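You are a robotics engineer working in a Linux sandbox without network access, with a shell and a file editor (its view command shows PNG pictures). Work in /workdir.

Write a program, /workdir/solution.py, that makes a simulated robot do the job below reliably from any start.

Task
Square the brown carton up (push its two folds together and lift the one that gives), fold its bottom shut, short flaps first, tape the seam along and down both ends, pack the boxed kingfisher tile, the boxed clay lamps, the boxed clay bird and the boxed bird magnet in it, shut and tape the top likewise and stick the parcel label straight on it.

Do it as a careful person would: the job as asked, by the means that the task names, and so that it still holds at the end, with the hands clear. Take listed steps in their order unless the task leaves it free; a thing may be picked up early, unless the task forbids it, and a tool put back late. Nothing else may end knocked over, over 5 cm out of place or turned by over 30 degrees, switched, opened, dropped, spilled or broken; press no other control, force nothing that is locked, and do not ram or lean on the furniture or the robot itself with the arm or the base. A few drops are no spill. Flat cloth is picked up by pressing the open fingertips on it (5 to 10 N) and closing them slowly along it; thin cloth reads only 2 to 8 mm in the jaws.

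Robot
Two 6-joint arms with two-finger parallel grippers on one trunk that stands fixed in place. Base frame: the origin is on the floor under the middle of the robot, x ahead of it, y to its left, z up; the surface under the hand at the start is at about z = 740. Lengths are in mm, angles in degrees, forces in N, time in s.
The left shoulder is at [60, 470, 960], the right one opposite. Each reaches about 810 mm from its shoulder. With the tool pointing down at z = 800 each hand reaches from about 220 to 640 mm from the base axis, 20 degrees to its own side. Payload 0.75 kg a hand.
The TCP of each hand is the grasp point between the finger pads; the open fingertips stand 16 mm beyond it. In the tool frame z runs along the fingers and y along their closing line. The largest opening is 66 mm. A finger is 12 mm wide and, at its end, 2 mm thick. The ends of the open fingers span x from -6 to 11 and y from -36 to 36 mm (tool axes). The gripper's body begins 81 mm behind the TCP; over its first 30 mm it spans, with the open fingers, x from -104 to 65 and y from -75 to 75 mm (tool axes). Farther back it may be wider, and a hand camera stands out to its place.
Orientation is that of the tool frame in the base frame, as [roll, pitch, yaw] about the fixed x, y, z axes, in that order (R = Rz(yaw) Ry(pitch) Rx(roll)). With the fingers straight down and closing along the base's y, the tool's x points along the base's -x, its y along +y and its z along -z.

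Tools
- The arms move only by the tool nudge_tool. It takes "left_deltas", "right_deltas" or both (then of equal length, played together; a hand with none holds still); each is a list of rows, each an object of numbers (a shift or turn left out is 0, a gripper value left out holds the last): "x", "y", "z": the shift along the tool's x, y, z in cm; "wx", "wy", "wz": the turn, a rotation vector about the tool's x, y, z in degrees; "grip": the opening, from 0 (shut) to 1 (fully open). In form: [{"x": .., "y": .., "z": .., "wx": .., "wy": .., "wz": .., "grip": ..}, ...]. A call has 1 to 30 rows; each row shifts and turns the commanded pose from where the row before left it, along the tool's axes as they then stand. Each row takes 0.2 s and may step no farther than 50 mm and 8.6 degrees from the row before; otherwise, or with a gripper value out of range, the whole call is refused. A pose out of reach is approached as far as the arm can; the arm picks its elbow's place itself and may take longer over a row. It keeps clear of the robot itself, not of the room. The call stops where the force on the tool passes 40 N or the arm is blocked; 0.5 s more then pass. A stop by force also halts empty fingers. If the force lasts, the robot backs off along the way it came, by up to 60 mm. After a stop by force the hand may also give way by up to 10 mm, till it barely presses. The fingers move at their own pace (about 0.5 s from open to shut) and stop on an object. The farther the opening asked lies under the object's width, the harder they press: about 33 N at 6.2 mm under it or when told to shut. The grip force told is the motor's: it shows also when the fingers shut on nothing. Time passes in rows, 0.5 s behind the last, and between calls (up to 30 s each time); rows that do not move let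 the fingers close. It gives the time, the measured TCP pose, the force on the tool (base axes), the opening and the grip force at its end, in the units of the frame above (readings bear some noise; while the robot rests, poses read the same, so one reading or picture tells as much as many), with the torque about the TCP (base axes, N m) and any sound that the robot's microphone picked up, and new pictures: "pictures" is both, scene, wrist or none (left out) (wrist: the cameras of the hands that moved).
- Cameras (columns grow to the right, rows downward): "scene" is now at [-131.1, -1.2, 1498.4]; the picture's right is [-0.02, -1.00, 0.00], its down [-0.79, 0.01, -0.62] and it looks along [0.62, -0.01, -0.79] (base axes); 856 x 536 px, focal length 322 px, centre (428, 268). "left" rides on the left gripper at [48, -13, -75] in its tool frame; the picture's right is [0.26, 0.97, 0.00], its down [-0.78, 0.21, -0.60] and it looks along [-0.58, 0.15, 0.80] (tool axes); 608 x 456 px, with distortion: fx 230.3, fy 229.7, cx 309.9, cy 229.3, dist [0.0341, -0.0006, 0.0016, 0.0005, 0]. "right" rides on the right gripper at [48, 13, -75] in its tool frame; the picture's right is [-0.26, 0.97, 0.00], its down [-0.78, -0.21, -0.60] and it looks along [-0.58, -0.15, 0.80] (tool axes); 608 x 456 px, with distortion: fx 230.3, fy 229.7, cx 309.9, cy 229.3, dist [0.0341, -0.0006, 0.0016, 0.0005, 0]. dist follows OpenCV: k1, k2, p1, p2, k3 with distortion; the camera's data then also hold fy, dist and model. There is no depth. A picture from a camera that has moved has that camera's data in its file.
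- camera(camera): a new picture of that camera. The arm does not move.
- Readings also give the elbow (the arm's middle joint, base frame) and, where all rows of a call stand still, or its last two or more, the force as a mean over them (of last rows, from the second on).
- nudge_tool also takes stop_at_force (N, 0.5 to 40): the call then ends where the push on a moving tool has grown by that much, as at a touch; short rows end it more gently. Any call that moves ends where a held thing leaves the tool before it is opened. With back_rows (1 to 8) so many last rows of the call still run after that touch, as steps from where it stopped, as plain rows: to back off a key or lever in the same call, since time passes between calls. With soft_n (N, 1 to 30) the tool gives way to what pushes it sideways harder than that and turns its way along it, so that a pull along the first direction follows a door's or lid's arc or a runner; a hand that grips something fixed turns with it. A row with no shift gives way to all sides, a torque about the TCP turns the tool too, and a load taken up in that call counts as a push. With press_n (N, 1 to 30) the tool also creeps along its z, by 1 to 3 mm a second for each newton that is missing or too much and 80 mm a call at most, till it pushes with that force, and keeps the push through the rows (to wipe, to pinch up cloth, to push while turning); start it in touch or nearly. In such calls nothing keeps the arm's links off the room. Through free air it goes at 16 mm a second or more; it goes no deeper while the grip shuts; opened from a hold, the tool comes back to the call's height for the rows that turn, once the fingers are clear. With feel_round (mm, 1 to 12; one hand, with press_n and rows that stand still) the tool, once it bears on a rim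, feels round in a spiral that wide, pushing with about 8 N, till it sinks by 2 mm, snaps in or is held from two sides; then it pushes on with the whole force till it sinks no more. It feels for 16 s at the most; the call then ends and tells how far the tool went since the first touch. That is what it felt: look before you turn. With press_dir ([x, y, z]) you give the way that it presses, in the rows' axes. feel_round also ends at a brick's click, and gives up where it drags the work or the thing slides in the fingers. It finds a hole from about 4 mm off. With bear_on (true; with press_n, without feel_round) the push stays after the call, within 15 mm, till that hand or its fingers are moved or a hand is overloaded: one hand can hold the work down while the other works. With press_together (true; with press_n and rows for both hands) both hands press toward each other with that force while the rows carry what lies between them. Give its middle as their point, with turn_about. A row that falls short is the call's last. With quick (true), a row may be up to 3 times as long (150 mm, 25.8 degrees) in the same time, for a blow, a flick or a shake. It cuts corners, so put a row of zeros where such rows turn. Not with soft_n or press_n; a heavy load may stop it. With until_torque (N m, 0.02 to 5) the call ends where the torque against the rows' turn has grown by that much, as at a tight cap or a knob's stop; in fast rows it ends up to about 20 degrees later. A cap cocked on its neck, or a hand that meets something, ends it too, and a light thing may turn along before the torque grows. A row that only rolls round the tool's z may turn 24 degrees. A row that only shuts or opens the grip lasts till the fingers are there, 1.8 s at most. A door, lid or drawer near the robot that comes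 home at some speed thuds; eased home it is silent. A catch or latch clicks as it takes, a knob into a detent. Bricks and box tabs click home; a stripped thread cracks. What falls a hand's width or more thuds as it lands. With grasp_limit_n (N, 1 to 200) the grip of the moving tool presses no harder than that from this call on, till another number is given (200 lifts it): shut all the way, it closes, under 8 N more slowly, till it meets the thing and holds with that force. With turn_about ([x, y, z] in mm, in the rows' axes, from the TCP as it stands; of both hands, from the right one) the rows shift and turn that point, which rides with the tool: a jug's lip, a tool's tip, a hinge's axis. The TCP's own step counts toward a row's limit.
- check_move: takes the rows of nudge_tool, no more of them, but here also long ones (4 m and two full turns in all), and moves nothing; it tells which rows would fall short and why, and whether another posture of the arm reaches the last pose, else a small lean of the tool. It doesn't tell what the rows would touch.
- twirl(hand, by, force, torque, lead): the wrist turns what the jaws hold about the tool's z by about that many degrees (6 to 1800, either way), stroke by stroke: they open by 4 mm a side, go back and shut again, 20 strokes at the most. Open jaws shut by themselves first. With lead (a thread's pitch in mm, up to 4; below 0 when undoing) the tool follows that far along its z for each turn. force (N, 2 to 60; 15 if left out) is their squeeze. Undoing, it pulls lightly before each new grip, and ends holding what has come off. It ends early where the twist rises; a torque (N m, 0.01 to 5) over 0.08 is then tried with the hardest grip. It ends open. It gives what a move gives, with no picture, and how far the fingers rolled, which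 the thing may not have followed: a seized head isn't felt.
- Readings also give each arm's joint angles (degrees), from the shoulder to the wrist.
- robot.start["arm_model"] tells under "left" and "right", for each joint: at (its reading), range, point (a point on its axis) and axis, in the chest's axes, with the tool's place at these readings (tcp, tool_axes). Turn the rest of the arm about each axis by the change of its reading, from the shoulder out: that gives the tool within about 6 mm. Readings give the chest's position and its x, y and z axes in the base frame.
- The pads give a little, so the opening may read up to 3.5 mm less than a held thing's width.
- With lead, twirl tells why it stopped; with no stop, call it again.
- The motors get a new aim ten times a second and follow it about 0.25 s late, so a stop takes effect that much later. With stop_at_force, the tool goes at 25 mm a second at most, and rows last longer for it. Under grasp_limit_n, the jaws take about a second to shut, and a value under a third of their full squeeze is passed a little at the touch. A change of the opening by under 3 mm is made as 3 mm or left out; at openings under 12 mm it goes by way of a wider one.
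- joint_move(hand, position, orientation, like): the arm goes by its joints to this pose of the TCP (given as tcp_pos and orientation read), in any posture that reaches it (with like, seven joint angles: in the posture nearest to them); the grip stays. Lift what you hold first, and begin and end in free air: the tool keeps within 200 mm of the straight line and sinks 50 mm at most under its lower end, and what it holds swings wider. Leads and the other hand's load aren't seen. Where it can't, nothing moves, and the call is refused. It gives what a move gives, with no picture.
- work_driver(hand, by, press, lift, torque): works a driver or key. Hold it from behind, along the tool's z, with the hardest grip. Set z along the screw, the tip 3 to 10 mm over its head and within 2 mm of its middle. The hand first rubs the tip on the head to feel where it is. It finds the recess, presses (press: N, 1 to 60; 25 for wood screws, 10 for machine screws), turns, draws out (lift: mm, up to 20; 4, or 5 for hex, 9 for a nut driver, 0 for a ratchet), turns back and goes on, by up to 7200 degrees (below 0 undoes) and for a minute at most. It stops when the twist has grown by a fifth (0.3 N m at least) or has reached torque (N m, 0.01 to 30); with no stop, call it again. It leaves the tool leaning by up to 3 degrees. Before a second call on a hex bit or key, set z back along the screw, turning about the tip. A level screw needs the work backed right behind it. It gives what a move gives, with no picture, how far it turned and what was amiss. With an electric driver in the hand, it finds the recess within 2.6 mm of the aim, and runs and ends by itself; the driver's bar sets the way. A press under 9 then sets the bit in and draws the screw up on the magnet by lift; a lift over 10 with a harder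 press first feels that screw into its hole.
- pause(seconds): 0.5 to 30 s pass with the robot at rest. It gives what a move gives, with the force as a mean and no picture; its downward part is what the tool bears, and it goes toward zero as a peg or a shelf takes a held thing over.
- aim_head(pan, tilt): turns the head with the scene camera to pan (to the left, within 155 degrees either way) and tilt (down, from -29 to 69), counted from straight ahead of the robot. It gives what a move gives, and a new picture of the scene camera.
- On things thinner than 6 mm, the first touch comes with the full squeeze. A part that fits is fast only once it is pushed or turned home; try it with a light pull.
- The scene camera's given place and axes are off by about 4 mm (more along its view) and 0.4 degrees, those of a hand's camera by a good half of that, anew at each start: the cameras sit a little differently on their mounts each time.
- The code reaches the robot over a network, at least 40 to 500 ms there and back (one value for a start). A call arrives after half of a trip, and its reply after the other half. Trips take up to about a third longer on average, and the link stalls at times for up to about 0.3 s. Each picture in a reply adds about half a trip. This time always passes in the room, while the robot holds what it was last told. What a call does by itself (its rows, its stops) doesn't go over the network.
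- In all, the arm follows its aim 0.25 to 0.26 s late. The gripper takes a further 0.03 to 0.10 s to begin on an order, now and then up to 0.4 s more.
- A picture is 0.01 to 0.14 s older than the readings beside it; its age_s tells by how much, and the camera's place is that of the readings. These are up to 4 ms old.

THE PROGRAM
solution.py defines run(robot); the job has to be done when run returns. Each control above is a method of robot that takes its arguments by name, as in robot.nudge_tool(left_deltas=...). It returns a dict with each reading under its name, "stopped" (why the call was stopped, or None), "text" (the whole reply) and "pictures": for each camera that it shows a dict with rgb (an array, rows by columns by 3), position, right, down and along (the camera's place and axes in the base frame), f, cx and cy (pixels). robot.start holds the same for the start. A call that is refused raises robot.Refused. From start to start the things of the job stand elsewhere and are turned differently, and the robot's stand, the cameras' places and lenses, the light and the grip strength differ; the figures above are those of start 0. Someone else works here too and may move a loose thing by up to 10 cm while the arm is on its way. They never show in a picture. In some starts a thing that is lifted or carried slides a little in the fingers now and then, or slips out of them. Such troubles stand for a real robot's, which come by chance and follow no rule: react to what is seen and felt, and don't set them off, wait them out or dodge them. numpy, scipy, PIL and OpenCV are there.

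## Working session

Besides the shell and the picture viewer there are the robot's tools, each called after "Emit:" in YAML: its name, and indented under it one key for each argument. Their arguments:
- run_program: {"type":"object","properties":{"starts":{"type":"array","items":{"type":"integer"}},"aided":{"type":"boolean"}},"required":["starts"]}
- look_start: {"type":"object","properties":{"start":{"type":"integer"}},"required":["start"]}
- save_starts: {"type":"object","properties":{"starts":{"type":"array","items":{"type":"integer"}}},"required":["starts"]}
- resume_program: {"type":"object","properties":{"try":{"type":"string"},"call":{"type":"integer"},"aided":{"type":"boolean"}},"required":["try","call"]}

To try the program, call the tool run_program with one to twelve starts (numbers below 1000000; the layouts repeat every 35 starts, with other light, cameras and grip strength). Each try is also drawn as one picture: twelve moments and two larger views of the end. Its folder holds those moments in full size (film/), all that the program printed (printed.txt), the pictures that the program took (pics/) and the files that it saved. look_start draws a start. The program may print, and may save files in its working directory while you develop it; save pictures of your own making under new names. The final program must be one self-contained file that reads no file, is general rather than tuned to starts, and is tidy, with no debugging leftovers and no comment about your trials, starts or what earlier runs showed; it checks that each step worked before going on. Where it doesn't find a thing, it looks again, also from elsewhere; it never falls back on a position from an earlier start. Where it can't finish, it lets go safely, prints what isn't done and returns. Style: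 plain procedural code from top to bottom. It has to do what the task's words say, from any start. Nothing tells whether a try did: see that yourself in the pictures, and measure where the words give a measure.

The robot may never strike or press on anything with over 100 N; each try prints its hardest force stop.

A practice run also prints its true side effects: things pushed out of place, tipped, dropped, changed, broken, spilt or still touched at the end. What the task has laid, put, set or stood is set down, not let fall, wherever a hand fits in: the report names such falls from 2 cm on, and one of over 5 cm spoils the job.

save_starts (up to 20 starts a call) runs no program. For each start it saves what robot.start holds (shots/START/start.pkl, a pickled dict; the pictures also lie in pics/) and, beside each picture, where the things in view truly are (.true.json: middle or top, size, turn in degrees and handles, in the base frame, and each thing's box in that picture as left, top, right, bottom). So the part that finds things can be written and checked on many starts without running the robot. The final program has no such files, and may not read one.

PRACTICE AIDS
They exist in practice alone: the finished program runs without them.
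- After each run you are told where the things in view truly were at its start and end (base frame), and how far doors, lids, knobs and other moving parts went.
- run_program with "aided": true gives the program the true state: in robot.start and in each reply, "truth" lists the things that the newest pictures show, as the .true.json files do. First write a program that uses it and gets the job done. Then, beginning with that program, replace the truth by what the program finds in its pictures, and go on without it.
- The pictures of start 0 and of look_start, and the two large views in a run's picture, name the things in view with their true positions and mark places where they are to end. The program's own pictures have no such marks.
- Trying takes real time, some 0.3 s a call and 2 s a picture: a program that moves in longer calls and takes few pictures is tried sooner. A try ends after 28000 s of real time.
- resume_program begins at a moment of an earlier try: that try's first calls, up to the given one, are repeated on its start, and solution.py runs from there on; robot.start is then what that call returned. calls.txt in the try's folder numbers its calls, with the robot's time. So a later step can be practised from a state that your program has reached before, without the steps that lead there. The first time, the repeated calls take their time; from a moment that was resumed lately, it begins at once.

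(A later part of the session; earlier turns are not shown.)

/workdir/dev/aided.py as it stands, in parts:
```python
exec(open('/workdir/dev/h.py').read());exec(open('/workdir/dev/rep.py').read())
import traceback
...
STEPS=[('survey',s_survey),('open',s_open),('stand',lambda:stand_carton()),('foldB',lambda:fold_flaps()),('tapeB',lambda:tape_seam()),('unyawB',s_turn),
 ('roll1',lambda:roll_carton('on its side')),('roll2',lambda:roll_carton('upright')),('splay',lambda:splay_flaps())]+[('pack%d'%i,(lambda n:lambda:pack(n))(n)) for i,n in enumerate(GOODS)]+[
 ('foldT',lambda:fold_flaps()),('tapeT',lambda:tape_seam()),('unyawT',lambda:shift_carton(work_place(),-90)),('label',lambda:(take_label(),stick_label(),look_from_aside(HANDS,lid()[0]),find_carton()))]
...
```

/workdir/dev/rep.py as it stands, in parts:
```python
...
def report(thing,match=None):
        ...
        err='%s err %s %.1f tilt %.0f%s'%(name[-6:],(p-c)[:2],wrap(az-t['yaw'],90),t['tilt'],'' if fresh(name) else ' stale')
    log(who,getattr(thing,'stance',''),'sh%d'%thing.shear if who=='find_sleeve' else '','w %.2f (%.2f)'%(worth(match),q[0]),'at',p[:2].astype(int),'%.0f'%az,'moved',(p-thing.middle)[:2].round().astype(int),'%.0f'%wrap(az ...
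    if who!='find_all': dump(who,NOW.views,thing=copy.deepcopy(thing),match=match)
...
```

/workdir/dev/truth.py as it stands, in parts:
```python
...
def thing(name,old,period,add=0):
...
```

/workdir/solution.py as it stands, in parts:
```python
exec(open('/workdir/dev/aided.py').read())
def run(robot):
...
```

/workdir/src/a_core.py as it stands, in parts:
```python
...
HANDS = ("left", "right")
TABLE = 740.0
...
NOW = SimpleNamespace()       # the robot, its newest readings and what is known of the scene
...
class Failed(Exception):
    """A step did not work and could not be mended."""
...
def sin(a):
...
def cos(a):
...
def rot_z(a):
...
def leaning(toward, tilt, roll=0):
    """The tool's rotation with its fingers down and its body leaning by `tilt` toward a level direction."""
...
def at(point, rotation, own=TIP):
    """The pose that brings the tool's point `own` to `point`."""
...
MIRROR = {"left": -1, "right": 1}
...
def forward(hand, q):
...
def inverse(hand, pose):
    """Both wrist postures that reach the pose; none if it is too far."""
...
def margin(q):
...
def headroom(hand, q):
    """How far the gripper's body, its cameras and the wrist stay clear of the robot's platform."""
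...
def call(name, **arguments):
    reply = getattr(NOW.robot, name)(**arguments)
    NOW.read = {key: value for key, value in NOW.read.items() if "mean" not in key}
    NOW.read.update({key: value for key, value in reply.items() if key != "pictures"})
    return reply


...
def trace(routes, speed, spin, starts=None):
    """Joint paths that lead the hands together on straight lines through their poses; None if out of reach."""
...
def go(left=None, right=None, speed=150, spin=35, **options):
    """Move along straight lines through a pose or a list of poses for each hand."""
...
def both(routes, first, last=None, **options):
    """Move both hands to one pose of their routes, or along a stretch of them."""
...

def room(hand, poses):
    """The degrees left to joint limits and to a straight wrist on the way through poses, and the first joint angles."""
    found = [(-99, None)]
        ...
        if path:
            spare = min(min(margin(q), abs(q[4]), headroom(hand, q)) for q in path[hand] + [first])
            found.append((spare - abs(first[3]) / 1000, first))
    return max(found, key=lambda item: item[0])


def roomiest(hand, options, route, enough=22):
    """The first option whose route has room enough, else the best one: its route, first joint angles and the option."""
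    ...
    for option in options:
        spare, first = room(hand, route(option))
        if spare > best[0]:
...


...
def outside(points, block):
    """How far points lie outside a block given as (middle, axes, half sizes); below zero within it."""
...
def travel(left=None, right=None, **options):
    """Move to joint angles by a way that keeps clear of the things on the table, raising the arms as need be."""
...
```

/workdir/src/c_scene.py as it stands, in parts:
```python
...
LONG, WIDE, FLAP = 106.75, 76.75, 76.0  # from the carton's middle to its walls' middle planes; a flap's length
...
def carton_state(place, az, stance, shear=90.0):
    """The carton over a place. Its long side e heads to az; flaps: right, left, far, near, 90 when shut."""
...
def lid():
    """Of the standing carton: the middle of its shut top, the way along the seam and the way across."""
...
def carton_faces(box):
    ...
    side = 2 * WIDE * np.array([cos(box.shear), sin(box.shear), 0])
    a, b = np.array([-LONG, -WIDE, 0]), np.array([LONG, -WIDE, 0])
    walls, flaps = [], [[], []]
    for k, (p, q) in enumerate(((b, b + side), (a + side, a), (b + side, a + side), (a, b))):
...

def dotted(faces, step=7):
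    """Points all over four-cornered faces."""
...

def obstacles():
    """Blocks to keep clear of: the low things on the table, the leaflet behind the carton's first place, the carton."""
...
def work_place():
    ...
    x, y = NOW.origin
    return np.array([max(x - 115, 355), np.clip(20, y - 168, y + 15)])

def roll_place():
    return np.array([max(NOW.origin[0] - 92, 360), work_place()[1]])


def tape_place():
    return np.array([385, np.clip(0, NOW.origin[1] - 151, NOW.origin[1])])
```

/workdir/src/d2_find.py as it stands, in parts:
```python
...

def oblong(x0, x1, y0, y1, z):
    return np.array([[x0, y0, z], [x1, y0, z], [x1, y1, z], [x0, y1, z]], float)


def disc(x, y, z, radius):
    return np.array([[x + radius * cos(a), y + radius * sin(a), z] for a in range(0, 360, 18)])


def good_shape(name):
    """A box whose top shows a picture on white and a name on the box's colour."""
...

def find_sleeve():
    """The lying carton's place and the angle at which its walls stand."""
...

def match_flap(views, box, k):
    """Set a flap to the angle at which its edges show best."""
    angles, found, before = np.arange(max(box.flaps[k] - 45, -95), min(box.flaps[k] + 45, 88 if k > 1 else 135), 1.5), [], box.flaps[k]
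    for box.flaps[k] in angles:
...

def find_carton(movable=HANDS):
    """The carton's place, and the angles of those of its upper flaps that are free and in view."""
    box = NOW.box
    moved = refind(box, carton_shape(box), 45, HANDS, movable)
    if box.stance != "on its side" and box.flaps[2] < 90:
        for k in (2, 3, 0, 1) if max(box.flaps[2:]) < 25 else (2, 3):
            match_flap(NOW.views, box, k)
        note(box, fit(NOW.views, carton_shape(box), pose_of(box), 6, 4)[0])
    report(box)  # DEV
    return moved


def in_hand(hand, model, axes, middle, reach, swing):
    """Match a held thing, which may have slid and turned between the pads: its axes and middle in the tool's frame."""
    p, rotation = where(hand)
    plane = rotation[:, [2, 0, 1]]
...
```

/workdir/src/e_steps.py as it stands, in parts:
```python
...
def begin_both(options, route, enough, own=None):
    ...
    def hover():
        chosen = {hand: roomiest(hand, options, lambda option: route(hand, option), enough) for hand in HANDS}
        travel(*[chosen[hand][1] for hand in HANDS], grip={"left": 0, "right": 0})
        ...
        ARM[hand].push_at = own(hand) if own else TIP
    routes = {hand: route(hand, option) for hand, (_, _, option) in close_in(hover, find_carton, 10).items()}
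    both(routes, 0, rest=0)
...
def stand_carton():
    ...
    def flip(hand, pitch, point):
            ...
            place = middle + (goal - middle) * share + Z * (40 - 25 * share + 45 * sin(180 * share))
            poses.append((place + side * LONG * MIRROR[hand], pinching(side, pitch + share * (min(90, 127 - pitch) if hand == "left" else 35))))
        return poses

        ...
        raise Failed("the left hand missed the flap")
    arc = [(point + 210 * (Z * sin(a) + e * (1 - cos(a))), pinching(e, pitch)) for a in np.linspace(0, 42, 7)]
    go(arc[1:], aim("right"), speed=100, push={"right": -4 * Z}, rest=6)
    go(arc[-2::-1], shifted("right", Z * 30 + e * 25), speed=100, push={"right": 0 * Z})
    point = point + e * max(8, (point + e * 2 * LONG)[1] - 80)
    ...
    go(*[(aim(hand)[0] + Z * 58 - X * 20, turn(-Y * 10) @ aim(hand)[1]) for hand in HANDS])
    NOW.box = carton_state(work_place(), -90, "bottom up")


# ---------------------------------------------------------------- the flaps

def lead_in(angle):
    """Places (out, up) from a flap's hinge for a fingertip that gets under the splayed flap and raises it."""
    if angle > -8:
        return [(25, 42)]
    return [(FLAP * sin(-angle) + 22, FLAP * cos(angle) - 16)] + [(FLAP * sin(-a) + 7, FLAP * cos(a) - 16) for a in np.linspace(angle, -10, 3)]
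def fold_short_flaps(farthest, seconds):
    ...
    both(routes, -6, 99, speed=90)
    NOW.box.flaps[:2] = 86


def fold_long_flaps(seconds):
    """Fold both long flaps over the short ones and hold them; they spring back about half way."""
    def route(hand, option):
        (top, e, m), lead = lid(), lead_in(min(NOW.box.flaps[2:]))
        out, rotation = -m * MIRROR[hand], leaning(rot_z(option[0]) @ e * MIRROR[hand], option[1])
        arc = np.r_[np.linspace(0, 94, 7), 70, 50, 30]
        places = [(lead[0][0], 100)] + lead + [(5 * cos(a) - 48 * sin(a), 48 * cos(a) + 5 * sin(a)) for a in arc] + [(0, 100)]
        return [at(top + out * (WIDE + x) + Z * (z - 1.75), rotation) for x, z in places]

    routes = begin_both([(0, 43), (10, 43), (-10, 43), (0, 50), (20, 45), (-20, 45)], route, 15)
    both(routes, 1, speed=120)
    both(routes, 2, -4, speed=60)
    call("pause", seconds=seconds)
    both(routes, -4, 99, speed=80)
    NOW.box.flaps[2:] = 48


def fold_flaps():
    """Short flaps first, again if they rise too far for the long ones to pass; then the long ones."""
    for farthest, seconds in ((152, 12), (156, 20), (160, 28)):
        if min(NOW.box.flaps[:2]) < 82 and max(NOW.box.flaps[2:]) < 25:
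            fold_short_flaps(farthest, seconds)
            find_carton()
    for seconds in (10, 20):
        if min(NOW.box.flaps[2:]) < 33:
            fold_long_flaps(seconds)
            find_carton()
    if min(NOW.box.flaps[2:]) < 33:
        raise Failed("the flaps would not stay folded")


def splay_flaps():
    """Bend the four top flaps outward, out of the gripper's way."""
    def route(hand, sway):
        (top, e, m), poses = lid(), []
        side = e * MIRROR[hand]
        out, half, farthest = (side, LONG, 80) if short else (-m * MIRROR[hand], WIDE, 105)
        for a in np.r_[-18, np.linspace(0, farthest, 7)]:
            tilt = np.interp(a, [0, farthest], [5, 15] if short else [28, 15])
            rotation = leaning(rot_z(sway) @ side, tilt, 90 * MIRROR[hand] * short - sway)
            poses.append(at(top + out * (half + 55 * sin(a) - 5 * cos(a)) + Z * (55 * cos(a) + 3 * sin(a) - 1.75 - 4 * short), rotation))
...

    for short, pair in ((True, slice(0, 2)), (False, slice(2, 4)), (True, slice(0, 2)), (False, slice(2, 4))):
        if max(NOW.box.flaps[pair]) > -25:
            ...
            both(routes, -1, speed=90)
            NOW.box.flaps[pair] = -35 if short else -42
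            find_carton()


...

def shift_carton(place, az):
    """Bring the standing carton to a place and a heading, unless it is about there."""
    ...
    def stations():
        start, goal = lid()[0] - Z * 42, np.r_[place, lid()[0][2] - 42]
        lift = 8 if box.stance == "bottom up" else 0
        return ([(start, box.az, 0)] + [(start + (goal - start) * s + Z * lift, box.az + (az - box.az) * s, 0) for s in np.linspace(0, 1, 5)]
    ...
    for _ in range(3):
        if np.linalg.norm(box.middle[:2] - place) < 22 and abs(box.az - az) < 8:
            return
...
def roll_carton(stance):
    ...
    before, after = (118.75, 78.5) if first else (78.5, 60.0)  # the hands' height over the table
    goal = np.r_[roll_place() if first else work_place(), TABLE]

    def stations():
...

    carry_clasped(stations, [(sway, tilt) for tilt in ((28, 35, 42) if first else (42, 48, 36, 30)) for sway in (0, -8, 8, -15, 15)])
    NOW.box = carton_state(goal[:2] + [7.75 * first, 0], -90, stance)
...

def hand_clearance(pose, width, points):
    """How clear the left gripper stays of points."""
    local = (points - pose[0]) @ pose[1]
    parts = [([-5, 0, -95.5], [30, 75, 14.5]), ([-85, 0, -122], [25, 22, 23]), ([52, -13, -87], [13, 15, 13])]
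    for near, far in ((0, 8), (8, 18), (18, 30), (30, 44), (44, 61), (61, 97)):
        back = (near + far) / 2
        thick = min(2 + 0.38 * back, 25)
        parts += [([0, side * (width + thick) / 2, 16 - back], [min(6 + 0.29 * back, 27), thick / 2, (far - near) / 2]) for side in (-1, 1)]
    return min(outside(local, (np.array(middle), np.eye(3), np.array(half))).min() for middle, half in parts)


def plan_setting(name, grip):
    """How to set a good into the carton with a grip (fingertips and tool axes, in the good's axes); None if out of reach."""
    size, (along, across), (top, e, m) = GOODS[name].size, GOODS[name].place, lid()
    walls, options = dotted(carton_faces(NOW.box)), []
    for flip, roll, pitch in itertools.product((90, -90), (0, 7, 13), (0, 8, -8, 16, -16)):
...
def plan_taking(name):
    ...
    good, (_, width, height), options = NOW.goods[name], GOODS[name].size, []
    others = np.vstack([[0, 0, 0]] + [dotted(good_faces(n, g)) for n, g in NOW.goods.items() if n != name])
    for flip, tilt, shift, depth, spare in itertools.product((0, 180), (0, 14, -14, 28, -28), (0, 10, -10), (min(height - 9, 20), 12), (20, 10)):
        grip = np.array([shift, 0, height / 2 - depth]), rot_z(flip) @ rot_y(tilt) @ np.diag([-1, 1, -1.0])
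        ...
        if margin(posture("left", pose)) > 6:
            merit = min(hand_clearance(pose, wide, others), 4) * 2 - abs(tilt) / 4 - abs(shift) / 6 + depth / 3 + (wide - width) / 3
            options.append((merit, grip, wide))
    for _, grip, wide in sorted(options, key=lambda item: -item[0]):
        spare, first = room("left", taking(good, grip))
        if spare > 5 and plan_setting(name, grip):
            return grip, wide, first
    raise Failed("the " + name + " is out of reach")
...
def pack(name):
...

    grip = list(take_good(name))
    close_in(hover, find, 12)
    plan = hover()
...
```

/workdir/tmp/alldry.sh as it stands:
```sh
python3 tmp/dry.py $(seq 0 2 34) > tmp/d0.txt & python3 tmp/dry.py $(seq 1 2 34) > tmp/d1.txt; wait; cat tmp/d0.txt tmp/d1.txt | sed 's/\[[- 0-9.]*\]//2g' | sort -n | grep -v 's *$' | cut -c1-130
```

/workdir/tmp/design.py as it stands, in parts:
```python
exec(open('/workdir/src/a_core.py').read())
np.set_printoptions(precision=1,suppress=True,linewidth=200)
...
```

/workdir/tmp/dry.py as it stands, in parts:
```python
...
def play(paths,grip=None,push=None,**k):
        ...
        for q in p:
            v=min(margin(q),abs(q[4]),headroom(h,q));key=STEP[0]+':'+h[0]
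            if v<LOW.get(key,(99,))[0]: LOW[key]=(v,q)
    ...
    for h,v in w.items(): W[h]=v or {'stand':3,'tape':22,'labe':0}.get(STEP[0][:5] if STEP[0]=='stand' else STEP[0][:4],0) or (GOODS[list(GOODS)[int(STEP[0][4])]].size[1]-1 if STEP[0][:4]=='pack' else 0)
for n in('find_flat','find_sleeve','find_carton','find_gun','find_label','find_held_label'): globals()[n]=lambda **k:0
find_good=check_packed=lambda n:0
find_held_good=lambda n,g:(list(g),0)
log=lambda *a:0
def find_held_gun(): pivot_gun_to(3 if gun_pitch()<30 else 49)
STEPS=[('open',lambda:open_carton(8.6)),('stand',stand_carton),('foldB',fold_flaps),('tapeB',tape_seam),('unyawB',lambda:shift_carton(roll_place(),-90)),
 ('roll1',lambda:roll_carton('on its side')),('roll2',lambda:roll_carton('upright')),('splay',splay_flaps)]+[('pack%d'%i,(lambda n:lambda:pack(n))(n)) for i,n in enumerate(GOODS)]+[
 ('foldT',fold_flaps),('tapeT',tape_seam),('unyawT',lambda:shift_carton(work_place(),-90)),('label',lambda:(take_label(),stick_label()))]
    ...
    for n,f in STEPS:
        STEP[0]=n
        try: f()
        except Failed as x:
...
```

```bash
cd /workdir && for s in 26 13; do echo S$s; cut -c1-130 runs/071_start$s/log.txt | awk '/CK open/{f=1} f' | sed 's/find_carton//;s/carton err/e/;s/ tilt 90//'; done; echo S30; cut -c1-130 runs/071_start30/log.txt | awk '/CK foldB/{f=1} f' | grep -v flaps| sed 's/find_carton//;s/carton err/e/;s/ tilt 90//'; echo S4;  cut -c1-130 runs/071_start4/log.txt | awk '/CK stand/{f=1} /CK foldB/{f=0} /CK splay/{f=1} f' | sed 's/find_carton//;s/carton err/e/;s/ tilt 90//'
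```

```text
S26
 68 == CK open t 111.4
 73 find_sleeve sleeve sh89 w 0.53 (0.31) at [497 158] -99 moved [ 4 -4] -0 e [-0.8 -0.5] -0.3 tilt 0
 76 pinch 2.6
 82 find_sleeve sleeve sh89 w 0.54 (0.32) at [495 153] -99 moved [0 5] 0 e [-1.4  0.9] -0.2 tilt 0
 91 == CK stand t 168.2
 95  bottom up  w 0.43 (0.21) at [381  23] -85 moved [26  4] 5 e [ -9.3 -12.8] -8.3
 95    flaps [ 0.   0.  -4.5 16.5] lW=81
 99  bottom up  w 0.42 (0.20) at [391  21] -80 moved [10 -2] 5 e [  0.2 -15.3] -3.3
 99    flaps [ 3.  -4.5  0.   3. ] lW=81
103  bottom up  w 0.43 (0.22) at [395  25] -85 moved [3 6] -6 e [  4.2 -10.8] -8.3
103    flaps [ 0.   0.  22.5  0. ] lW=81
111  bottom up  w 0.50 (0.29) at [394  23] -80 moved [-2 -2] 5 e [ 0.7 -2.8] -3.2
111    flaps [95.  95.  -1.5  0. ] lB=98 lW=87 rB=99
115  bottom up  w 0.53 (0.31) at [396  24] -79 moved [2 2] 1 e [ 2.2 -1.8] -2.2
115    flaps [95.  96.5  0.  -4.5] fT=2 lB=98 lW=87 rB=99
123  bottom up  w 0.53 (0.32) at [353  20] -54 moved [-42  -4] 24 e [-0.8 -3.2] 1.0
123    flaps [95.  96.5  4.5 48. ] bB=8 fB=50 fT=2 lB=90 lW=87 rB=90
128  bottom up  w 0.56 (0.34) at [354  17] -55 moved [ 0 -4] 1 e [ 0.7 -6.2] 0.3
128    flaps [95.  96.5  6.  51. ] bB=8 fB=50 fT=2 lB=90 lW=87 rB=90
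136  bottom up  w 0.51 (0.31) at [309  13] -35 moved [-46  -4] 19 e [ 0.2 -2.4] 0.6
136    flaps [95.  96.5  7.5 48. ] bB=8 fB=49 lB=90 lW=87 rB=90
S13
 66 == CK open t 107.0
 72 find_sleeve sleeve sh89 w 0.54 (0.34) at [492  53] -94 moved [-2 -3] 0 e [1.9 3.5] 1.0 tilt 0
 75 pinch 2.5
 81 find_sleeve sleeve sh89 w 0.52 (0.31) at [495  46] -94 moved [3 2] 0 e [4.6 1.6] 0.1 tilt 0
 91 == CK stand t 165.3
100  bottom up  w 0.45 (0.25) at [402  13] -102 moved [25 -6] -12 e [-12.7  -6.8] -9.5
100    flaps [  4.5   0.  -12.    3. ] lW=80
108  bottom up  w 0.47 (0.25) at [420  20] -91 moved [17  8] 10 e [5.8 0.2] 1.0
108    flaps [-9.  12.   1.5  0. ] lW=80
112  bottom up  w 0.43 (0.22) at [418  19] -94 moved [-2 -2] -2 e [ 3.8 -1.3] -1.6
112    flaps [-4.5 10.5  4.5  0. ] lW=80
120  bottom up  w 0.55 (0.34) at [418  18] -95 moved [-2  0] -2 e [ 4.9 -1. ] -1.5
120    flaps [90.5 92.   0.  -1.5] lB=92 lW=87 rB=91
124  bottom up  w 0.57 (0.36) at [419  19] -92 moved [0 2] 2 e [5.4 0.5] 0.9
124    flaps [ 90.5  95.  -42.   -1.5] fT=2 lB=92 lW=87 rB=91
S30
106 == CK foldB t 227.2
111  bottom up  w 0.64 (0.42) at [413  48] -82 moved [ 3 -2] -2 e [ 0.8 -1.4] -1.3
120  bottom up  w 0.65 (0.45) at [324  67] -47 moved [-61  13] -14 e [1.9 0.7] 0.5
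124  bottom up  w 0.62 (0.41) at [325  66] -48 moved [1 0] -1 e [2.9 0.2] -0.8
133  bottom up  w 0.61 (0.39) at [386  55] -32 moved [1 2] 1 e [ 4.5 -0.3] -0.6
138  bottom up  w 0.62 (0.40) at [386  55] -32 moved [0 0] 0 e [ 4.5 -0.8] -0.6
146 find_gun   w 0.78 (0.56) at [ 480 -138] -2 moved [-1  0] 0 pe gun err [-2.9  3.8] 0.6 tilt 0
160 held gun w 0.73 pitch -7.0 true -7.0 grip [-36.2 -17.9  -3.5] g 21.8
163  bottom up  w 0.64 (0.41) at [383  56] -31 moved [-2  2] 0 e [0.8 0.9] 0.6
201 held gun w 0.70 pitch 46.9 true 47.6 grip [-54.  -17.9 -11.2] g 21.8
208  bottom up  w 0.64 (0.41) at [382  56] -32 moved [-1  0] -1 e [ 3.8 -0.6] -0.3
208 == CK tapeB t 429.6
213  bottom up  w 0.59 (0.36) at [382  57] -32 moved [0 1] -0 e [3.3 0.4] -0.3
222  bottom up  w 0.62 (0.39) at [391  50] -82 moved [18 13] 8 e [ 0.2 -1. ] -1.1
226  bottom up  w 0.59 (0.38) at [391  49] -81 moved [0 0] 1 e [ 0.2 -1.5] -0.4
235  bottom up  w 0.58 (0.36) at [343  86] -104 moved [-29  49] -14 e [-1.2 -1.2] 0.2
239  bottom up  w 0.58 (0.37) at [342  86] -105 moved [0 0] -1 e [-1.7 -1.2] -0.5
248  bottom up  w 0.58 (0.36) at [346  84] -104 moved [-26  47] -14 e [-1.3 -2.1] -0.2
S4
106 == CK stand t 179.5
111  bottom up  w 0.42 (0.23) at [379  19] -97 moved [24  0] -7 e [-22.1  -9.9] -10.7
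111    flaps [ 1.5  0.  -4.5  1.5] lW=81
115  bottom up  w 0.46 (0.23) at [398  15] -89 moved [10 -4] 6 e [ -3.6 -13.9] -3.5
115    flaps [3.  0.  1.5 4.5] lW=81
119  bottom up  w 0.45 (0.22) at [402  18] -93 moved [4 6] -4 e [  0.9 -10.9] -7.2
119    flaps [ 1.5 -1.5  1.5  1.5] lW=81
131  bottom up  w 0.47 (0.25) at [397  12] -85 moved [-4 -6] 8 e [ -5.  -16.2] 0.3
131    flaps [42.5 41.  -7.5 -6. ] bB=-8 fB=-8 lB=40 lW=82 rB=39
135  bottom up  w 0.46 (0.28) at [386  20] -93 moved [-11   8] -8 e [-16.5  -8.7] -7.7
135    flaps [ 42.5  41.  -15.    7.5] bB=-8 fB=-8 lB=40 lW=82 rB=39
139  bottom up  w 0.47 (0.28) at [385  20] -93 moved [0 0] -1 e [-17.   -8.7] -8.5
139    flaps [41.  41.  -7.5  7.5] bB=-8 fB=-8 lB=40 lW=82 rB=39
147  bottom up  w 0.52 (0.30) at [398  22] -88 moved [8 2] 5 e [-3.6 -0.9] -1.7
147    flaps [ 99.5 101.   -4.5  -7.5] bB=-7 fB=-8 lB=100 lW=87 rB=101
151  bottom up  w 0.59 (0.38) at [396  22] -87 moved [-2  0] 0 e [-5.1 -0.9] -1.0
151    flaps [99.5 99.5 -4.5 -7.5] bB=-7 fB=-8 fT=2 lB=100 lW=87 rB=101
159  bottom up  w 0.65 (0.44) at [399  23] -74 moved [3 1] 13 e [-2.9  0.1] -1.4
159    flaps [99.5 99.5 55.5 52.5] bB=53 fB=52 fT=2 lB=91 lW=87 rB=90
316 == CK splay t 602.9
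321 find_good   w 0.62 (0.55) at [312 202] -106 moved [0 2] 1 r tile err [-4.8  0. ] 0.8 tilt 0
333  upright  w 0.58 (0.38) at [355 -10] -93 moved [  3 -33] 0 e [-3.8 -2.9] 1.1
333    flaps [-38.  -42.5 -54.5 -54.5] bB=90 bT=-56 fB=90 fT=-53 lB=90 lT=-41 lW=87 rT=-40
333 held kingfisher tile w 0.61 slid [-0.  0.  2.] [0. 0. 0.] g 53.8
```

```bash
cd /workdir && python3 tmp/tips.py 071_start26 115 121; python3 tmp/tips.py 071_start1 124 130; python3 dev/pic.py 071_start26 115:s:300,140,260 115:l 115:r 123:s:300,140,260 123:l 123:r
```

```text
115 l [ 492  40 1016] F[-6 4 -2] g0 | r [ 294  6 1015] F[4 4 0] g0
116 l [ 494  44 1013] F[ 7 -5 1] g0 | r [ 296  5 1017] F[-4 -4 -2] g0
117 l [494 45 958] F[ 1 -1 2] g0 | r [297  5 959] F[0 0 3] g0
118 l [441 38 941] F[ 6 9 20] g0 | r [363 25 926] F[-2 1 7] g0
119 l [441 37 940] F[ 6 8 20] g0 | r [362 25 926] F[-3 -1 10] g0
120 l [ 469  40 1015] F[-6 4 -2] g0 | r [ 320  11 1015] F[-0 0 -3] g0
124 l [ 461  23 1015] F[-7 5 -2] g0 | r [ 257  19 1013] F[3 5 1] g0
125 l [ 460  28 1016] F[ 7 -5 2] g0 | r [ 256  15 1015] F[-1 -1 -2] g0
126 l [465 28 967] F[ 3 0 12] g0 | r [256 15 959] F[0 0 2] g0
127 l [394 24 926] F[3 1 7] g0 | r [323 27 926] F[-2 3 8] g0
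128 l [393 24 924] F[2 1 6] g0 | r [325 25 923] F[-2 2 7] g0
129 l [ 437  27 1015] F[-6 4 -2] g0 | r [ 282  17 1015] F[-0 0 -3] g0
```

View /workdir/tmp/a.png

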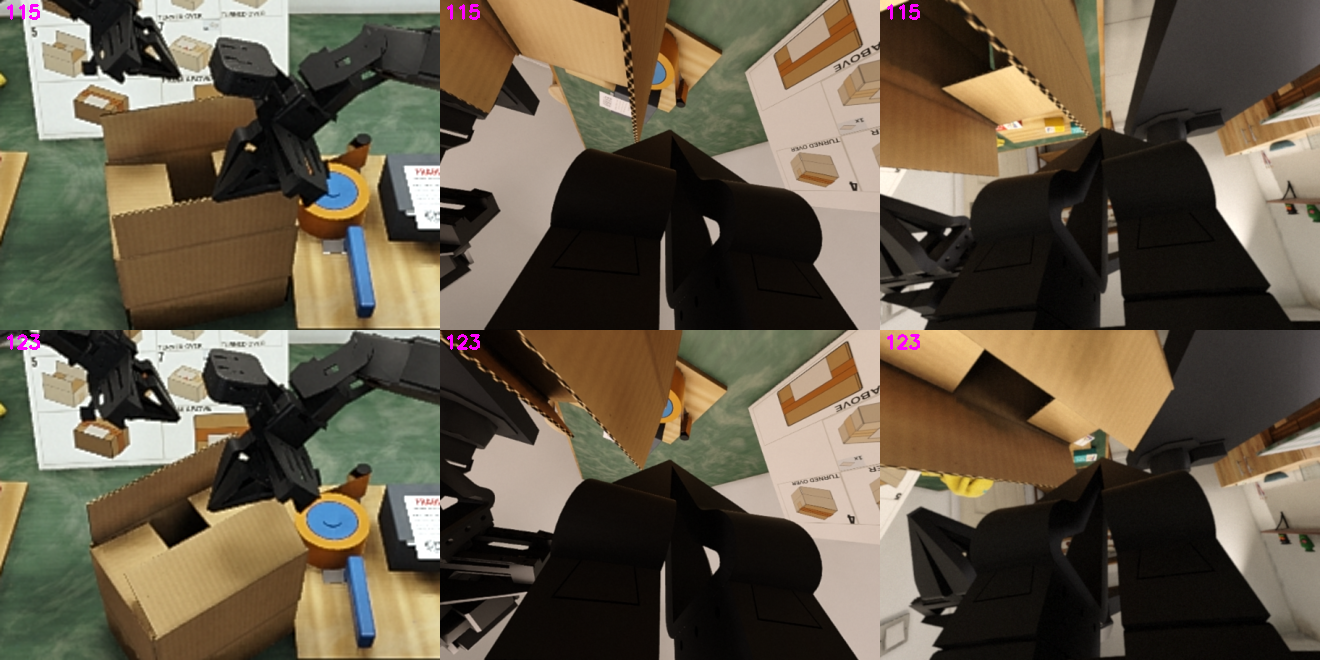

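```bash
cd /workdir && python3 - <<'E'
def sub(f,pairs):
    s=open(f).read()
    for a,b in pairs:
        assert s.count(a)==1,(f,a,s.count(a))
        s=s.replace(a,b)
    open(f,'w').write(s)
def between(f,a,b):
    s=open(f).read();return s[s.index(a):s.index(b)]
sub('src/a_core.py',[
('''def room(hand, poses):
    """The degrees left to joint limits and to a straight wrist on the way through poses, and the first joint angles."""''',
'''def hand_clearance(pose, width, points):
    """How clear a gripper, with its fingers, cameras and wrist, stays of points."""
    parts = [([-5, 0, -95.5], [30, 75, 14.5]), ([-85, 0, -122], [25, 22, 23]), ([52, 0, -87], [13, 28, 13]), ([0, 0, -175], [42, 42, 65])]
    for near, far in ((0, 8), (8, 18), (18, 30), (30, 44), (44, 61), (61, 97)):
        back = (near + far) / 2
        thick = min(2 + 0.38 * back, 25)
        parts += [([0, side * (width + thick) / 2, 16 - back], [min(6 + 0.29 * back, 27), thick / 2, (far - near) / 2]) for side in (-1, 1)]
    middles, halves = np.array(parts).transpose(1, 0, 2)
    local = (points - pose[0]) @ pose[1]
    local = local[np.linalg.norm(local + Z * 100, axis=1) < 180]
    return outside(local[:, None], (middles, np.eye(3), halves)).min(initial=40)


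def room(hand, poses, clear_of=np.zeros((0, 3))):
    """What is left to joint limits, a straight wrist, the platform and given points on the way through poses; and the first joint angles."""'''),
('''            spare = min(min(margin(q), abs(q[4]), headroom(hand, q)) for q in path[hand] + [first])
''','''            spare = min(min(margin(q), abs(q[4]), headroom(hand, q), hand_clearance(forward(hand, q), 0, clear_of) + 4) for q in path[hand] + [first])
'''),
('def roomiest(hand, options, route, enough=22):','def roomiest(hand, options, route, enough=22, **more):'),
('spare, first = room(hand, route(option))','spare, first = room(hand, route(option), **more)'),
('''    reply = getattr(NOW.robot, name)(**arguments)
''','''    try:
        reply = getattr(NOW.robot, name)(**arguments)
    except NOW.robot.Refused as refusal:
        raise Failed("the robot refused a move: " + str(refusal)) from None
'''),
])
sub('src/c_scene.py',[
('''    a, b = np.array([-LONG, -WIDE, 0]), np.array([LONG, -WIDE, 0])
''','''    a = -X * LONG - (Y * WIDE if lying else side / 2)
    b = a + 2 * X * LONG
'''),
('''def obstacles():''','''def loose_points(but=None):
    """Points all over the gun, the feeder and the goods on the table."""
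    gun = np.vstack([disc(39, 7.5, 28, radius) for radius in (20, 40, 55)] + [disc(143.5, -52.5, 25, 14), dotted([oblong(-151, -22, -27, -7, 15)])])
    feeder = dotted([oblong(-25, 86, -59, 59, 0), oblong(-57, -25, -38, 38, 0)], 12)
    return np.vstack([thing.middle + points @ rot_z(thing.az).T for thing, points in ((NOW.gun, gun), (NOW.label, feeder))]
                     + [dotted(good_faces(name, good)) for name, good in NOW.goods.items() if name != but])


def obstacles():'''),
('''def dotted(faces''','''def oblong(x0, x1, y0, y1, z):
    return np.array([[x0, y0, z], [x1, y0, z], [x1, y1, z], [x0, y1, z]], float)


def disc(x, y, z, radius):
    return np.array([[x + radius * cos(a), y + radius * sin(a), z] for a in range(0, 360, 18)])


def dotted(faces'''),
('np.clip(20, y - 168, y + 15)','np.clip(20, y - 150, y + 15)'),
('''    return np.array([max(NOW.origin[0] - 92, 360), work_place()[1]])''','''    """Midway between the things on either side."""
    return np.array([max(NOW.origin[0] - 92, 360), NOW.origin[1] - 60])'''),
])
f='src/d2_find.py'
sub(f,[(between(f,'def oblong(','def good_shape('),''),
(between(f,'def find_sleeve():','def match_flap('),'''def match_shear(box, shears, reach):
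    """Find the carton's place together with the angle at which its walls stand, first among given angles."""
    pose = pose_of(box)
    for fine in (False, True):
        matches = []
        for box.shear in shears:
            matches.append(fit(NOW.views, carton_shape(box), pose, reach, reach / 2.5))
        best = np.argmax([worth(match) for match in matches])
        box.shear, pose = shears[best], matches[best][0]
        shears, reach = box.shear + (shears[1] - shears[0]) * np.linspace(-0.5, 0.5, 5), 8
    report(box, matches[best])  # DEV
    note(box, pose)
    return worth(matches[best])


def find_sleeve():
    """Find the lying, squared carton. Tells how far the flap to be pinched has moved."""
    before, NOW.views = flap_grip(), look("scene", *HANDS)
    if match_shear(NOW.box, np.arange(50, 115, 12), 35) < 0.4:
        raise Failed("the squared carton was not found")
    return np.linalg.norm(flap_grip() - before)


def find_stood():
    """Find the carton just stood up, whose walls may not be square yet."""
    NOW.views = look_from_aside(HANDS, lid()[0])
    if match_shear(NOW.box, np.arange(74, 107, 8), 70) < 0.42:
        raise Failed("the carton does not stand")


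'''),
(between(f,'def find_carton(','def in_hand('),'''def find_carton(movable=HANDS):
    return refind(NOW.box, carton_shape(NOW.box), 45, HANDS, movable)


def find_flaps(*numbers):
    """Find the carton, and the angles of the flaps that were just bent."""
    box = NOW.box
    find_carton()
    for k in numbers:
        match_flap(NOW.views, box, k)
    note(box, fit(NOW.views, carton_shape(box), pose_of(box), 6, 4)[0])
    report(box)  # DEV


'''),
('max(box.flaps[k] - 45, -95), min(box.flaps[k] + 45,','max(box.flaps[k] - 55, -95), min(box.flaps[k] + 50,'),
])
f='src/e_steps.py'
sub(f,[
('roomiest(hand, options, lambda option: route(hand, option), enough) for','roomiest(hand, options, lambda option: route(hand, option), enough, clear_of=loose_points()) for'),
('''            poses.append((place + side * LONG * MIRROR[hand], pinching(side, pitch + share * (min(90, 127 - pitch) if hand == "left" else 35))))
''','''            turned = min(share / 0.88, 1) * min(90, 127 - pitch) if hand == "left" else np.interp(share, [0, 0.88, 1], [0, 24, 38])
            poses.append((place + side * LONG * MIRROR[hand], pinching(side, pitch + turned)))
'''),
('np.linspace(0, 42, 7)]','np.linspace(0, 48, 7)]'),
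('''push={"right": -4 * Z}, rest=6)
''','''push={"right": -4 * Z})
    call("pause", seconds=8)
'''),
('''    NOW.box = carton_state(work_place(), -90, "bottom up")
''','''    NOW.box = carton_state(work_place(), -90, "bottom up")
    find_stood()
'''),
('''    NOW.box.flaps[:2] = 86
''','''    NOW.box.flaps[:2], NOW.box.shear = 86, np.clip(NOW.box.shear, 87.5, 92.5)
    find_flaps(0, 1)
'''),
(between(f,'def fold_long_flaps(','def splay_flaps('),'''def fold_long_flaps(seconds):
    """Fold both long flaps over the short ones and hold them; they spring back about half way.

    The hands push against each other. If one flap is already down, its hand first pins the carton by it.
    """
    def route(hand, option):
        (top, e, m), lead = lid(), lead_in(min(NOW.box.flaps[2:]), 67)
        side, out = e * MIRROR[hand], -m * MIRROR[hand]
        arc = [(a, np.interp(a, [0, 16, 60], [67, 66, 48])) for a in np.r_[np.linspace(0, 94, 7), 70, 50, 30]]
        places = [(lead[0][0], 105)] + lead + [(5 * cos(a) - r * sin(a), r * cos(a) + 5 * sin(a)) for a, r in arc] + [(0, 105)]
        return [at(top - side * 3 + out * (WIDE + x) + Z * (z - 1.75), leaning(rot_z(option[0]) @ side, option[1])) for x, z in places]

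    routes = begin_both([(0, 43), (10, 43), (-10, 43), (0, 50), (20, 45), (-20, 45)], route, 15)
    both(routes, 1, speed=120)
    if max(NOW.box.flaps[2:]) > 30:
        for hand in HANDS[::1 if NOW.box.flaps[2] > NOW.box.flaps[3] else -1]:
            go(**{hand: routes[hand][2:-4]}, speed=60)
            go(**{hand: routes[hand][-5]}, push={hand: -Z * 8})
    else:
        both(routes, 2, -4, speed=60)
    call("pause", seconds=seconds)
    both(routes, -4, push={hand: 0 * Z for hand in HANDS}, speed=60, rest=0)
    both(routes, -3, 99, speed=80)
    NOW.box.flaps[2:] = 48
    find_flaps(2, 3)


def fold_flaps():
    """Short flaps first, again if they rise too far for the long ones to pass; then the long ones."""
    for farthest, seconds in ((152, 12), (156, 20), (160, 28)):
        if min(NOW.box.flaps[:2]) < 82 and max(NOW.box.flaps[2:]) < 25:
            shift_carton(work_place(), -90, 2)
            fold_short_flaps(farthest, seconds)
    for seconds in (10, 20, 28):
        if min(NOW.box.flaps[2:]) < 40:
            shift_carton(work_place(), -90, 2)
            fold_long_flaps(seconds)
    if min(NOW.box.flaps[2:]) < 35:
        raise Failed("the flaps would not stay folded")


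'''),
('def lead_in(angle):','def lead_in(angle, up=42):'),('return [(25, 42)]','return [(25, up)]'),
('''            NOW.box.flaps[pair] = -35 if short else -42
            find_carton()
''','''            NOW.box.flaps[pair] = -35 if short else -42
            find_flaps(*pair)
'''),
('((True, slice(0, 2)), (False, slice(2, 4)), (True, slice(0, 2)), (False, slice(2, 4)))','((True, [0, 1]), (False, [2, 3])) * 2'),
('def shift_carton(place, az):','def shift_carton(place, az, slack=1):'),
('lift = 8 if box.stance','lift = 20 if box.stance'),
('< 22 and abs(box.az - az) < 8:','< 20 * slack and abs(box.az - az) < 7 * slack:'),
('''    goal = np.r_[roll_place() if first else work_place(), TABLE]
''','''    goal = np.r_[roll_place()[0] if first else work_place()[0], roll_place()[1], TABLE]
'''),
(between(f,'def hand_clearance(','def plan_setting('),''),
('''    others = np.vstack([[0, 0, 0]] + [dotted(good_faces(n, g)) for n, g in NOW.goods.items() if n != name])
''','''    others, carton = loose_points(name), dotted(carton_faces(NOW.box), 10)
'''),
('''            merit = min(hand_clearance(pose, wide, others), 4) * 2 - abs(tilt)''','''            clear = min([hand_clearance(pose, wide, others), 4] + [hand_clearance((pose[0] + Z * up, pose[1]), wide, carton) - 4 for up in (0, 40, 80)])
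            merit = clear * 2 - abs(tilt)'''),
('''            options.append((merit, grip, wide))
    for _, grip, wide in sorted''','''            options.append((merit, grip, wide, clear))
    for _, grip, wide, clear in sorted'''),
('''            return grip, wide, first''','''            log("take", name, "clear %.0f" % clear)  # DEV
            return grip, wide, first'''),
('''    grip = list(take_good(name))
''','''    travel(right=lookout("right", lid()[0], (330, 300, 1090)), grip={"right": 66})
    grip = list(take_good(name))
'''),
])
sub('dev/aided.py',[("lambda:splay_flaps()","lambda:(shift_carton(work_place(),-90),splay_flaps())")])
sub('dev/rep.py',[("if who=='find_sleeve'","if hasattr(thing,'shear')")])
sub('tmp/dry.py',[("('splay',splay_flaps)","('splay',lambda:(shift_carton(work_place(),-90),splay_flaps()))"),("'find_held_label')","'find_held_label','find_stood')"),("log=lambda *a:0","find_flaps=lambda *a:0\ndef log(*a):\n    if a[0]=='take' and int(a[2].split()[1])<2: msg.append(a[1][-4:]+a[2])"),
("v=min(margin(q),abs(q[4]),headroom(h,q));","v=min(margin(q),abs(q[4]),headroom(h,q),hand_clearance(forward(h,q),0,LP)+4 if STEP[0][:4] in('roll','unya','stan','spla') else 99);"),("        STEP[0]=n\n","        STEP[0]=n;LP=loose_points()\n")])
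E
sed -n 1,200p src/e_steps.py | grep -n "slice" ; time sh tmp/alldry.sh
```

```text
2 [426. 198.] 4s  tapeT:r=5 unyawT:r=5
3 [482.  99.] 4s ['FAIL roll2 carry_clasped:324'] 
4 [415.  11.] 4s  pack2:l=6 label:r=4
5 [481.  15.] 4s ['FAIL roll2 carry_clasped:324'] pack3:l=5
7 [479.  98.] 4s ['FAIL roll2 carry_clasped:324'] 
10 [418. 206.] 4s  tapeT:r=4 unyawT:r=4
12 [484.  70.] 4s ['tileclear -7'] 
13 [487.  54.] 5s  pack1:l=5
15 [410.  95.] 4s ['FAIL roll2 carry_clasped:324'] 
17 [426.  57.] 4s  roll2:r=0
20 [435.  39.] 4s ['FAIL roll2 carry_clasped:324'] label:r=5
21 [484.  43.] 4s ['FAIL roll2 carry_clasped:324'] 
23 [474.  65.] 4s  roll2:r=3
24 [399. 105.] 4s ['FAIL roll2 carry_clasped:324'] 
28 [448.  -1.] 5s ['tileclear -6'] label:r=7
30 [466. 204.] 4s  stand:r=6 tapeT:r=5 unyawT:r=5
32 [454.  88.] 4s ['FAIL roll2 carry_clasped:324'] 
33 [463.  39.] 4s ['FAIL roll2 carry_clasped:324'] unyawB:r=7
real	1m15.311s
user	2m9.384s
sys	0m11.528s
```

```bash
cd /workdir && cat > tmp/r2.py <<'E'
import sys;A=sys.argv[1:];sys.argv=['x'];exec(open('/workdir/tmp/dry.py').read())
def parts(hand,poses):
    best=None
    for first in inverse(hand,poses[0]):
        path=trace({hand:list(poses)},200,60,{hand:first})
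        if path:
            P=path[hand];v=np.array([[margin(q),abs(q[4]),headroom(hand,q),hand_clearance(forward(hand,q),0,LP)+4] for q in P]);m=v.min(0)
            if best is None or m.min()>best[0].min(): best=m,v.min(1).argmin()/len(P)
    return best
def begin_both(options,route,enough,own=None):
    for h in HANDS:
        R=[(parts(h,route(h,o)),o) for o in [(s,t) for t in (24,30,36,42,48) for s in (0,-8,8,-15,15)]];R=[r for r in R if r[0]]
        b=max(R,key=lambda r:r[0][0].min(),default=None);builtins.print('  ',h[0],b and '%s at %.1f %s'%(b[0][0],b[0][1],b[1]),end='')
    raise Failed()
for s in map(int,A):
    T=LAY[s];t=T['brown carton'];NOW.origin=np.array(t['centre'][:2])
    t=T['parcel label'];NOW.label=SimpleNamespace(middle=np.array(t['centre']),az=t['yaw']+90);NOW.gun=SimpleNamespace(middle=NOW.label.middle+rot_z(t['yaw']+90)@[0,133,-46],az=t['yaw']+90)
    NOW.goods={n:SimpleNamespace(middle=np.array(T['boxed '+n]['centre']),az=T['boxed '+n]['yaw']) for n in GOODS};LP=loose_points()
    for dy in (-60,-30,0):
        roll_place=lambda:np.array([max(NOW.origin[0]-92,360),NOW.origin[1]+dy])
        NOW.box=carton_state(roll_place()+[7.75,0],-90,'on its side');builtins.print('\n',s,NOW.origin,dy,end='')
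        try: roll_carton('upright')
        except Failed: pass
E
python3 tmp/r2.py 3 15 20 > tmp/o1.txt & python3 tmp/r2.py 24 33 10 > tmp/o2.txt; wait; cat tmp/o1.txt tmp/o2.txt
```

```text
 3 [482.  99.] -60   l [ 15.  23. 102.  19.] at 0.2 (8, 42)   r [15. 12. 91. 29.] at 0.3 (8, 24)
 3 [482.  99.] -30   l [ 21.  26. 102.  19.] at 0.8 (8, 42)   r [19. 15. 91. 44.] at 0.3 (8, 24)
 3 [482.  99.] 0   l [29. 38. 86. 21.] at 0.8 (15, 48)   r [19. 19. 84. 44.] at 0.3 (15, 24)
 15 [410.  95.] -60   l [21. 23. 77. 26.] at 0.2 (0, 42)   r [12. 14. 61. 23.] at 0.1 (8, 24)
 15 [410.  95.] -30   l [27. 26. 77. 19.] at 0.8 (0, 42)   r [21. 16. 61. 41.] at 0.3 (8, 24)
 15 [410.  95.] 0   l [20. 28. 72. 21.] at 0.2 (8, 42)   r [20. 19. 56. 44.] at 0.3 (15, 24)
 20 [435.  39.] -60   l [22. 27. 86. 34.] at 0.8 (-8, 48)   r [35.  6. 60. 24.] at 0.4 (15, 30)
 20 [435.  39.] -30   l [26. 29. 80. 36.] at 0.2 (0, 48)   r [13. 12. 94. 12.] at 0.1 (-15, 24)
 20 [435.  39.] 0   l [29. 32. 80. 30.] at 0.8 (0, 48)   r [20. 25. 80. 22.] at 0.2 (0, 48)
 24 [399. 105.] -60   l [24. 15. 83. 15.] at 0.8 (-8, 36)   r [15. 14. 61. 21.] at 0.3 (8, 24)
 24 [399. 105.] -30   l [18. 17. 74. 21.] at 0.3 (0, 36)   r [20. 17. 61. 31.] at 0.3 (8, 24)
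 24 [399. 105.] 0   l [22. 29. 72. 19.] at 0.8 (8, 42)   r [20. 20. 56. 44.] at 0.3 (15, 24)
 33 [463.  39.] -60   l [25. 26. 91. 21.] at 0.8 (0, 48)   r [35.  6. 71. 29.] at 0.3 (15, 30)
 33 [463.  39.] -30   l [17. 29. 88. 14.] at 0.8 (8, 48)   r [ 13.  13. 104.  27.] at 0.1 (-15, 24)
 33 [463.  39.] 0   l [11. 23. 83. 19.] at 0.2 (8, 42)   r [23. 25. 91. 18.] at 0.9 (0, 48)
 10 [418. 206.] -60   l [22. 34. 63. 22.] at 0.0 (15, 42)   r [17. 15. 60. 20.] at 0.3 (15, 30)
 10 [418. 206.] -30   l [19. 29. 65. 18.] at 0.8 (15, 36)   r [11. 19. 60. 35.] at 0.8 (15, 30)
 10 [418. 206.] 0   l [17. 24. 60. 13.] at 0.8 (15, 30)   r [ 9. 13. 65. 44.] at 0.8 (15, 36)
```

```bash
cd /workdir && python3 - <<'E'
s=open('tmp/r2.py').read()
s=s.replace("[(s,t) for t in (24,30,36,42,48) for s in (0,-8,8,-15,15)]","[(s,t) for t in (24,30,36,42,48,54) for s in (0,-8,8,-15,15,-22) if t>=36 or s<=(t-30)*2.5]")
s=s.replace("builtins.print('  ',h[0],b and '%s at %.1f %s'%(b[0][0],b[0][1],b[1]),end='')","builtins.print('',h[0]+('%.0f%s(%d,%d)'%(b[0][0].min(),'msPG'[b[0][0].argmin()],*b[1]) if b else '-'),end='')")
s=s.replace("(-60,-30,0)","(-90,-65,-40,-15,10)").replace("builtins.print('\\n',s,NOW.origin,dy,end='')","builtins.print(('\\n%d %s'%(s,NOW.origin))*(dy==-90),'|',end='')")
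open('tmp/r2.py','w').write(s)
E
python3 tmp/r2.py 28 4 33 17 12 3 > tmp/o1.txt & python3 tmp/r2.py 24 1 0 26 10 30 > tmp/o2.txt; wait; cat tmp/o1.txt tmp/o2.txt
```

```text
28 [448.  -1.] | l14m(0,48) r11m(15,42) | l13G(8,54) r13G(15,48) | l9m(-15,24) r13G(15,54) | l10G(8,48) r24G(8,54) | l11G(8,48) r26m(0,54)
4 [415.  11.] | l22m(0,54) r8G(15,42) | l20m(-8,48) r10s(-15,24) | l22m(-8,48) r14m(-22,30) | l24m(0,48) r21G(0,48) | l28m(0,48) r25G(0,54)
33 [463.  39.] | l24m(0,54) r5m(15,42) | l24m(0,48) r5G(15,48) | l18m(0,42) r12s(-15,24) | l12m(15,48) r15m(0,42) | l13m(8,42) r22m(0,48)
17 [426.  57.] | l19G(0,48) r4G(15,48) | l14m(0,42) r3m(8,42) | l13G(0,42) r13m(0,42) | l16G(0,42) r19G(0,48) | l23G(0,42) r22G(0,54)
12 [484.  70.] | l16G(0,42) r9G(15,48) | l17G(0,42) r11m(15,48) | l19G(0,42) r18G(0,48) | l18G(8,42) r22G(0,54) | l15G(8,42) r21m(0,54)
3 [482.  99.] | l13m(15,48) r2G(15,48) | l14m(8,42) r3G(15,48) | l19G(8,42) r6s(8,36) | l19G(8,42) r11s(0,42) | l20m(15,42) r17s(0,48)
24 [399. 105.] | l12G(0,42) r1G(15,48) | l14G(-8,36) r6s(15,36) | l16m(0,36) r6m(-15,24) | l19s(0,36) r10s(-8,42) | l18G(8,42) r14G(-8,48)
1 [426. 110.] | l28m(0,48) r3s(0,30) | l23m(0,42) r8G(-15,24) | l20G(0,42) r9G(-8,42) | l20s(-8,36) r14G(-8,48) | l25G(8,42) r19m(0,54)
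0 [466.  71.] | l26m(0,48) r10G(15,48) | l20s(-8,42) r13s(-15,24) | l22s(0,42) r21G(8,54) | l20G(0,42) r24m(0,54) | l20m(8,42) r22m(0,54)
26 [468. 175.] | l33m(8,54) r5s(15,36) | l31s(0,42) r9s(0,30) | l28m(8,42) r9m(0,30) | l27m(8,42) r12s(0,48) | l23G(8,36) r12m(0,54)
10 [418. 206.] | l21G(0,36) r5s(15,36) | l22m(15,42) r6s(15,42) | l20G(8,36) r7s(0,36) | l13G(15,36) r11s(15,36) | l12G(15,36) r7m(0,54)
30 [466. 204.] | l22s(0,36) r6s(8,36) | l25s(0,36) r8m(0,30) | l25m(8,36) r9G(0,48) | l24G(8,36) r11m(0,54) | l19G(15,36) r8m(0,54)
```

```bash
cd /workdir && cat > tmp/ed.py <<'E'
def sub(f,pairs):
    f='/workdir/'+f;s=open(f).read()
    for a,b in pairs:
        assert s.count(a)==1,(f,a,s.count(a))
        s=s.replace(a,b)
    open(f,'w').write(s)
def between(f,a,b):
    s=open('/workdir/'+f).read();i=s.index(a);return s[i:s.index(b,i)]
E
python3 - <<'E'
exec(open('/workdir/tmp/ed.py').read())
sub('src/c_scene.py',[('NOW.origin[1] - 60])','NOW.origin[1] - 8])'),('"""Midway between the things on either side."""','"""Where the low hands pass between the things on either side."""')])
sub('src/e_steps.py',[('''    carry_clasped(stations, [(sway, tilt) for tilt in ((28, 35, 42) if first else (42, 48, 36, 30)) for sway in (0, -8, 8, -15, 15)])''',
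'''    carry_clasped(stations, [(sway, tilt) for tilt in ((28, 35, 42, 48) if first else (42, 48, 36, 54)) for sway in (0, -8, 8, -15, 15)])''')])
E
time sh tmp/alldry.sh
```

```text
2 [426. 198.] 4s  tapeT:r=5 unyawT:r=5
4 [415.  11.] 4s  pack2:l=6 label:r=4
5 [481.  15.] 4s  pack3:l=5
10 [418. 206.] 4s  tapeT:r=4 unyawT:r=4
12 [484.  70.] 4s ['tileclear -13'] 
13 [487.  54.] 4s  pack1:l=5
20 [435.  39.] 4s  label:r=5
28 [448.  -1.] 4s ['tileclear -6'] label:r=7
30 [466. 204.] 4s  stand:r=6 tapeT:r=5 unyawT:r=5
real	1m9.005s
user	1m59.142s
sys	0m10.632s
```

```bash
cd /workdir && python3 - <<'E'
exec(open('/workdir/tmp/ed.py').read())
sub('src/c_scene.py',[('def tape_place():','''def pack_place():
    """As far from the goods as the left hand reaches."""
    return np.array([work_place()[0], np.clip(0, NOW.origin[1] - 150, NOW.origin[1] - 5)])


def tape_place():''')])
sub('dev/aided.py',[("(shift_carton(work_place(),-90),splay_flaps())","(shift_carton(pack_place(),-90,.6),splay_flaps())")])
sub('tmp/dry.py',[("(shift_carton(work_place(),-90),splay_flaps())","(shift_carton(pack_place(),-90,.6),splay_flaps())")])
E
time sh tmp/alldry.sh
```

```text
2 [426. 198.] 4s  tapeT:r=5 unyawT:r=5
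3 [482.  99.] 4s  splay:l=7
4 [415.  11.] 4s  pack2:l=6 label:r=4
5 [481.  15.] 4s  pack3:l=5
6 [427.  -9.] 4s ['FAIL splay hover:17'] 
7 [479.  98.] 4s  pack1:l=6
10 [418. 206.] 4s  tapeT:r=4 unyawT:r=4
12 [484.  70.] 4s ['tileclear -3'] splay:l=5
13 [487.  54.] 4s ['FAIL splay hover:17'] pack1:l=5
19 [405.   3.] 3s  pack1:l=7
20 [435.  39.] 3s  label:r=5
21 [484.  43.] 4s  splay:l=5 pack0:l=5
28 [448.  -1.] 4s  label:r=7
30 [466. 204.] 3s  stand:r=6 tapeT:r=5 unyawT:r=5
31 [483.  56.] 4s  splay:l=6
real	1m7.253s
user	1m57.432s
sys	0m9.702s
```

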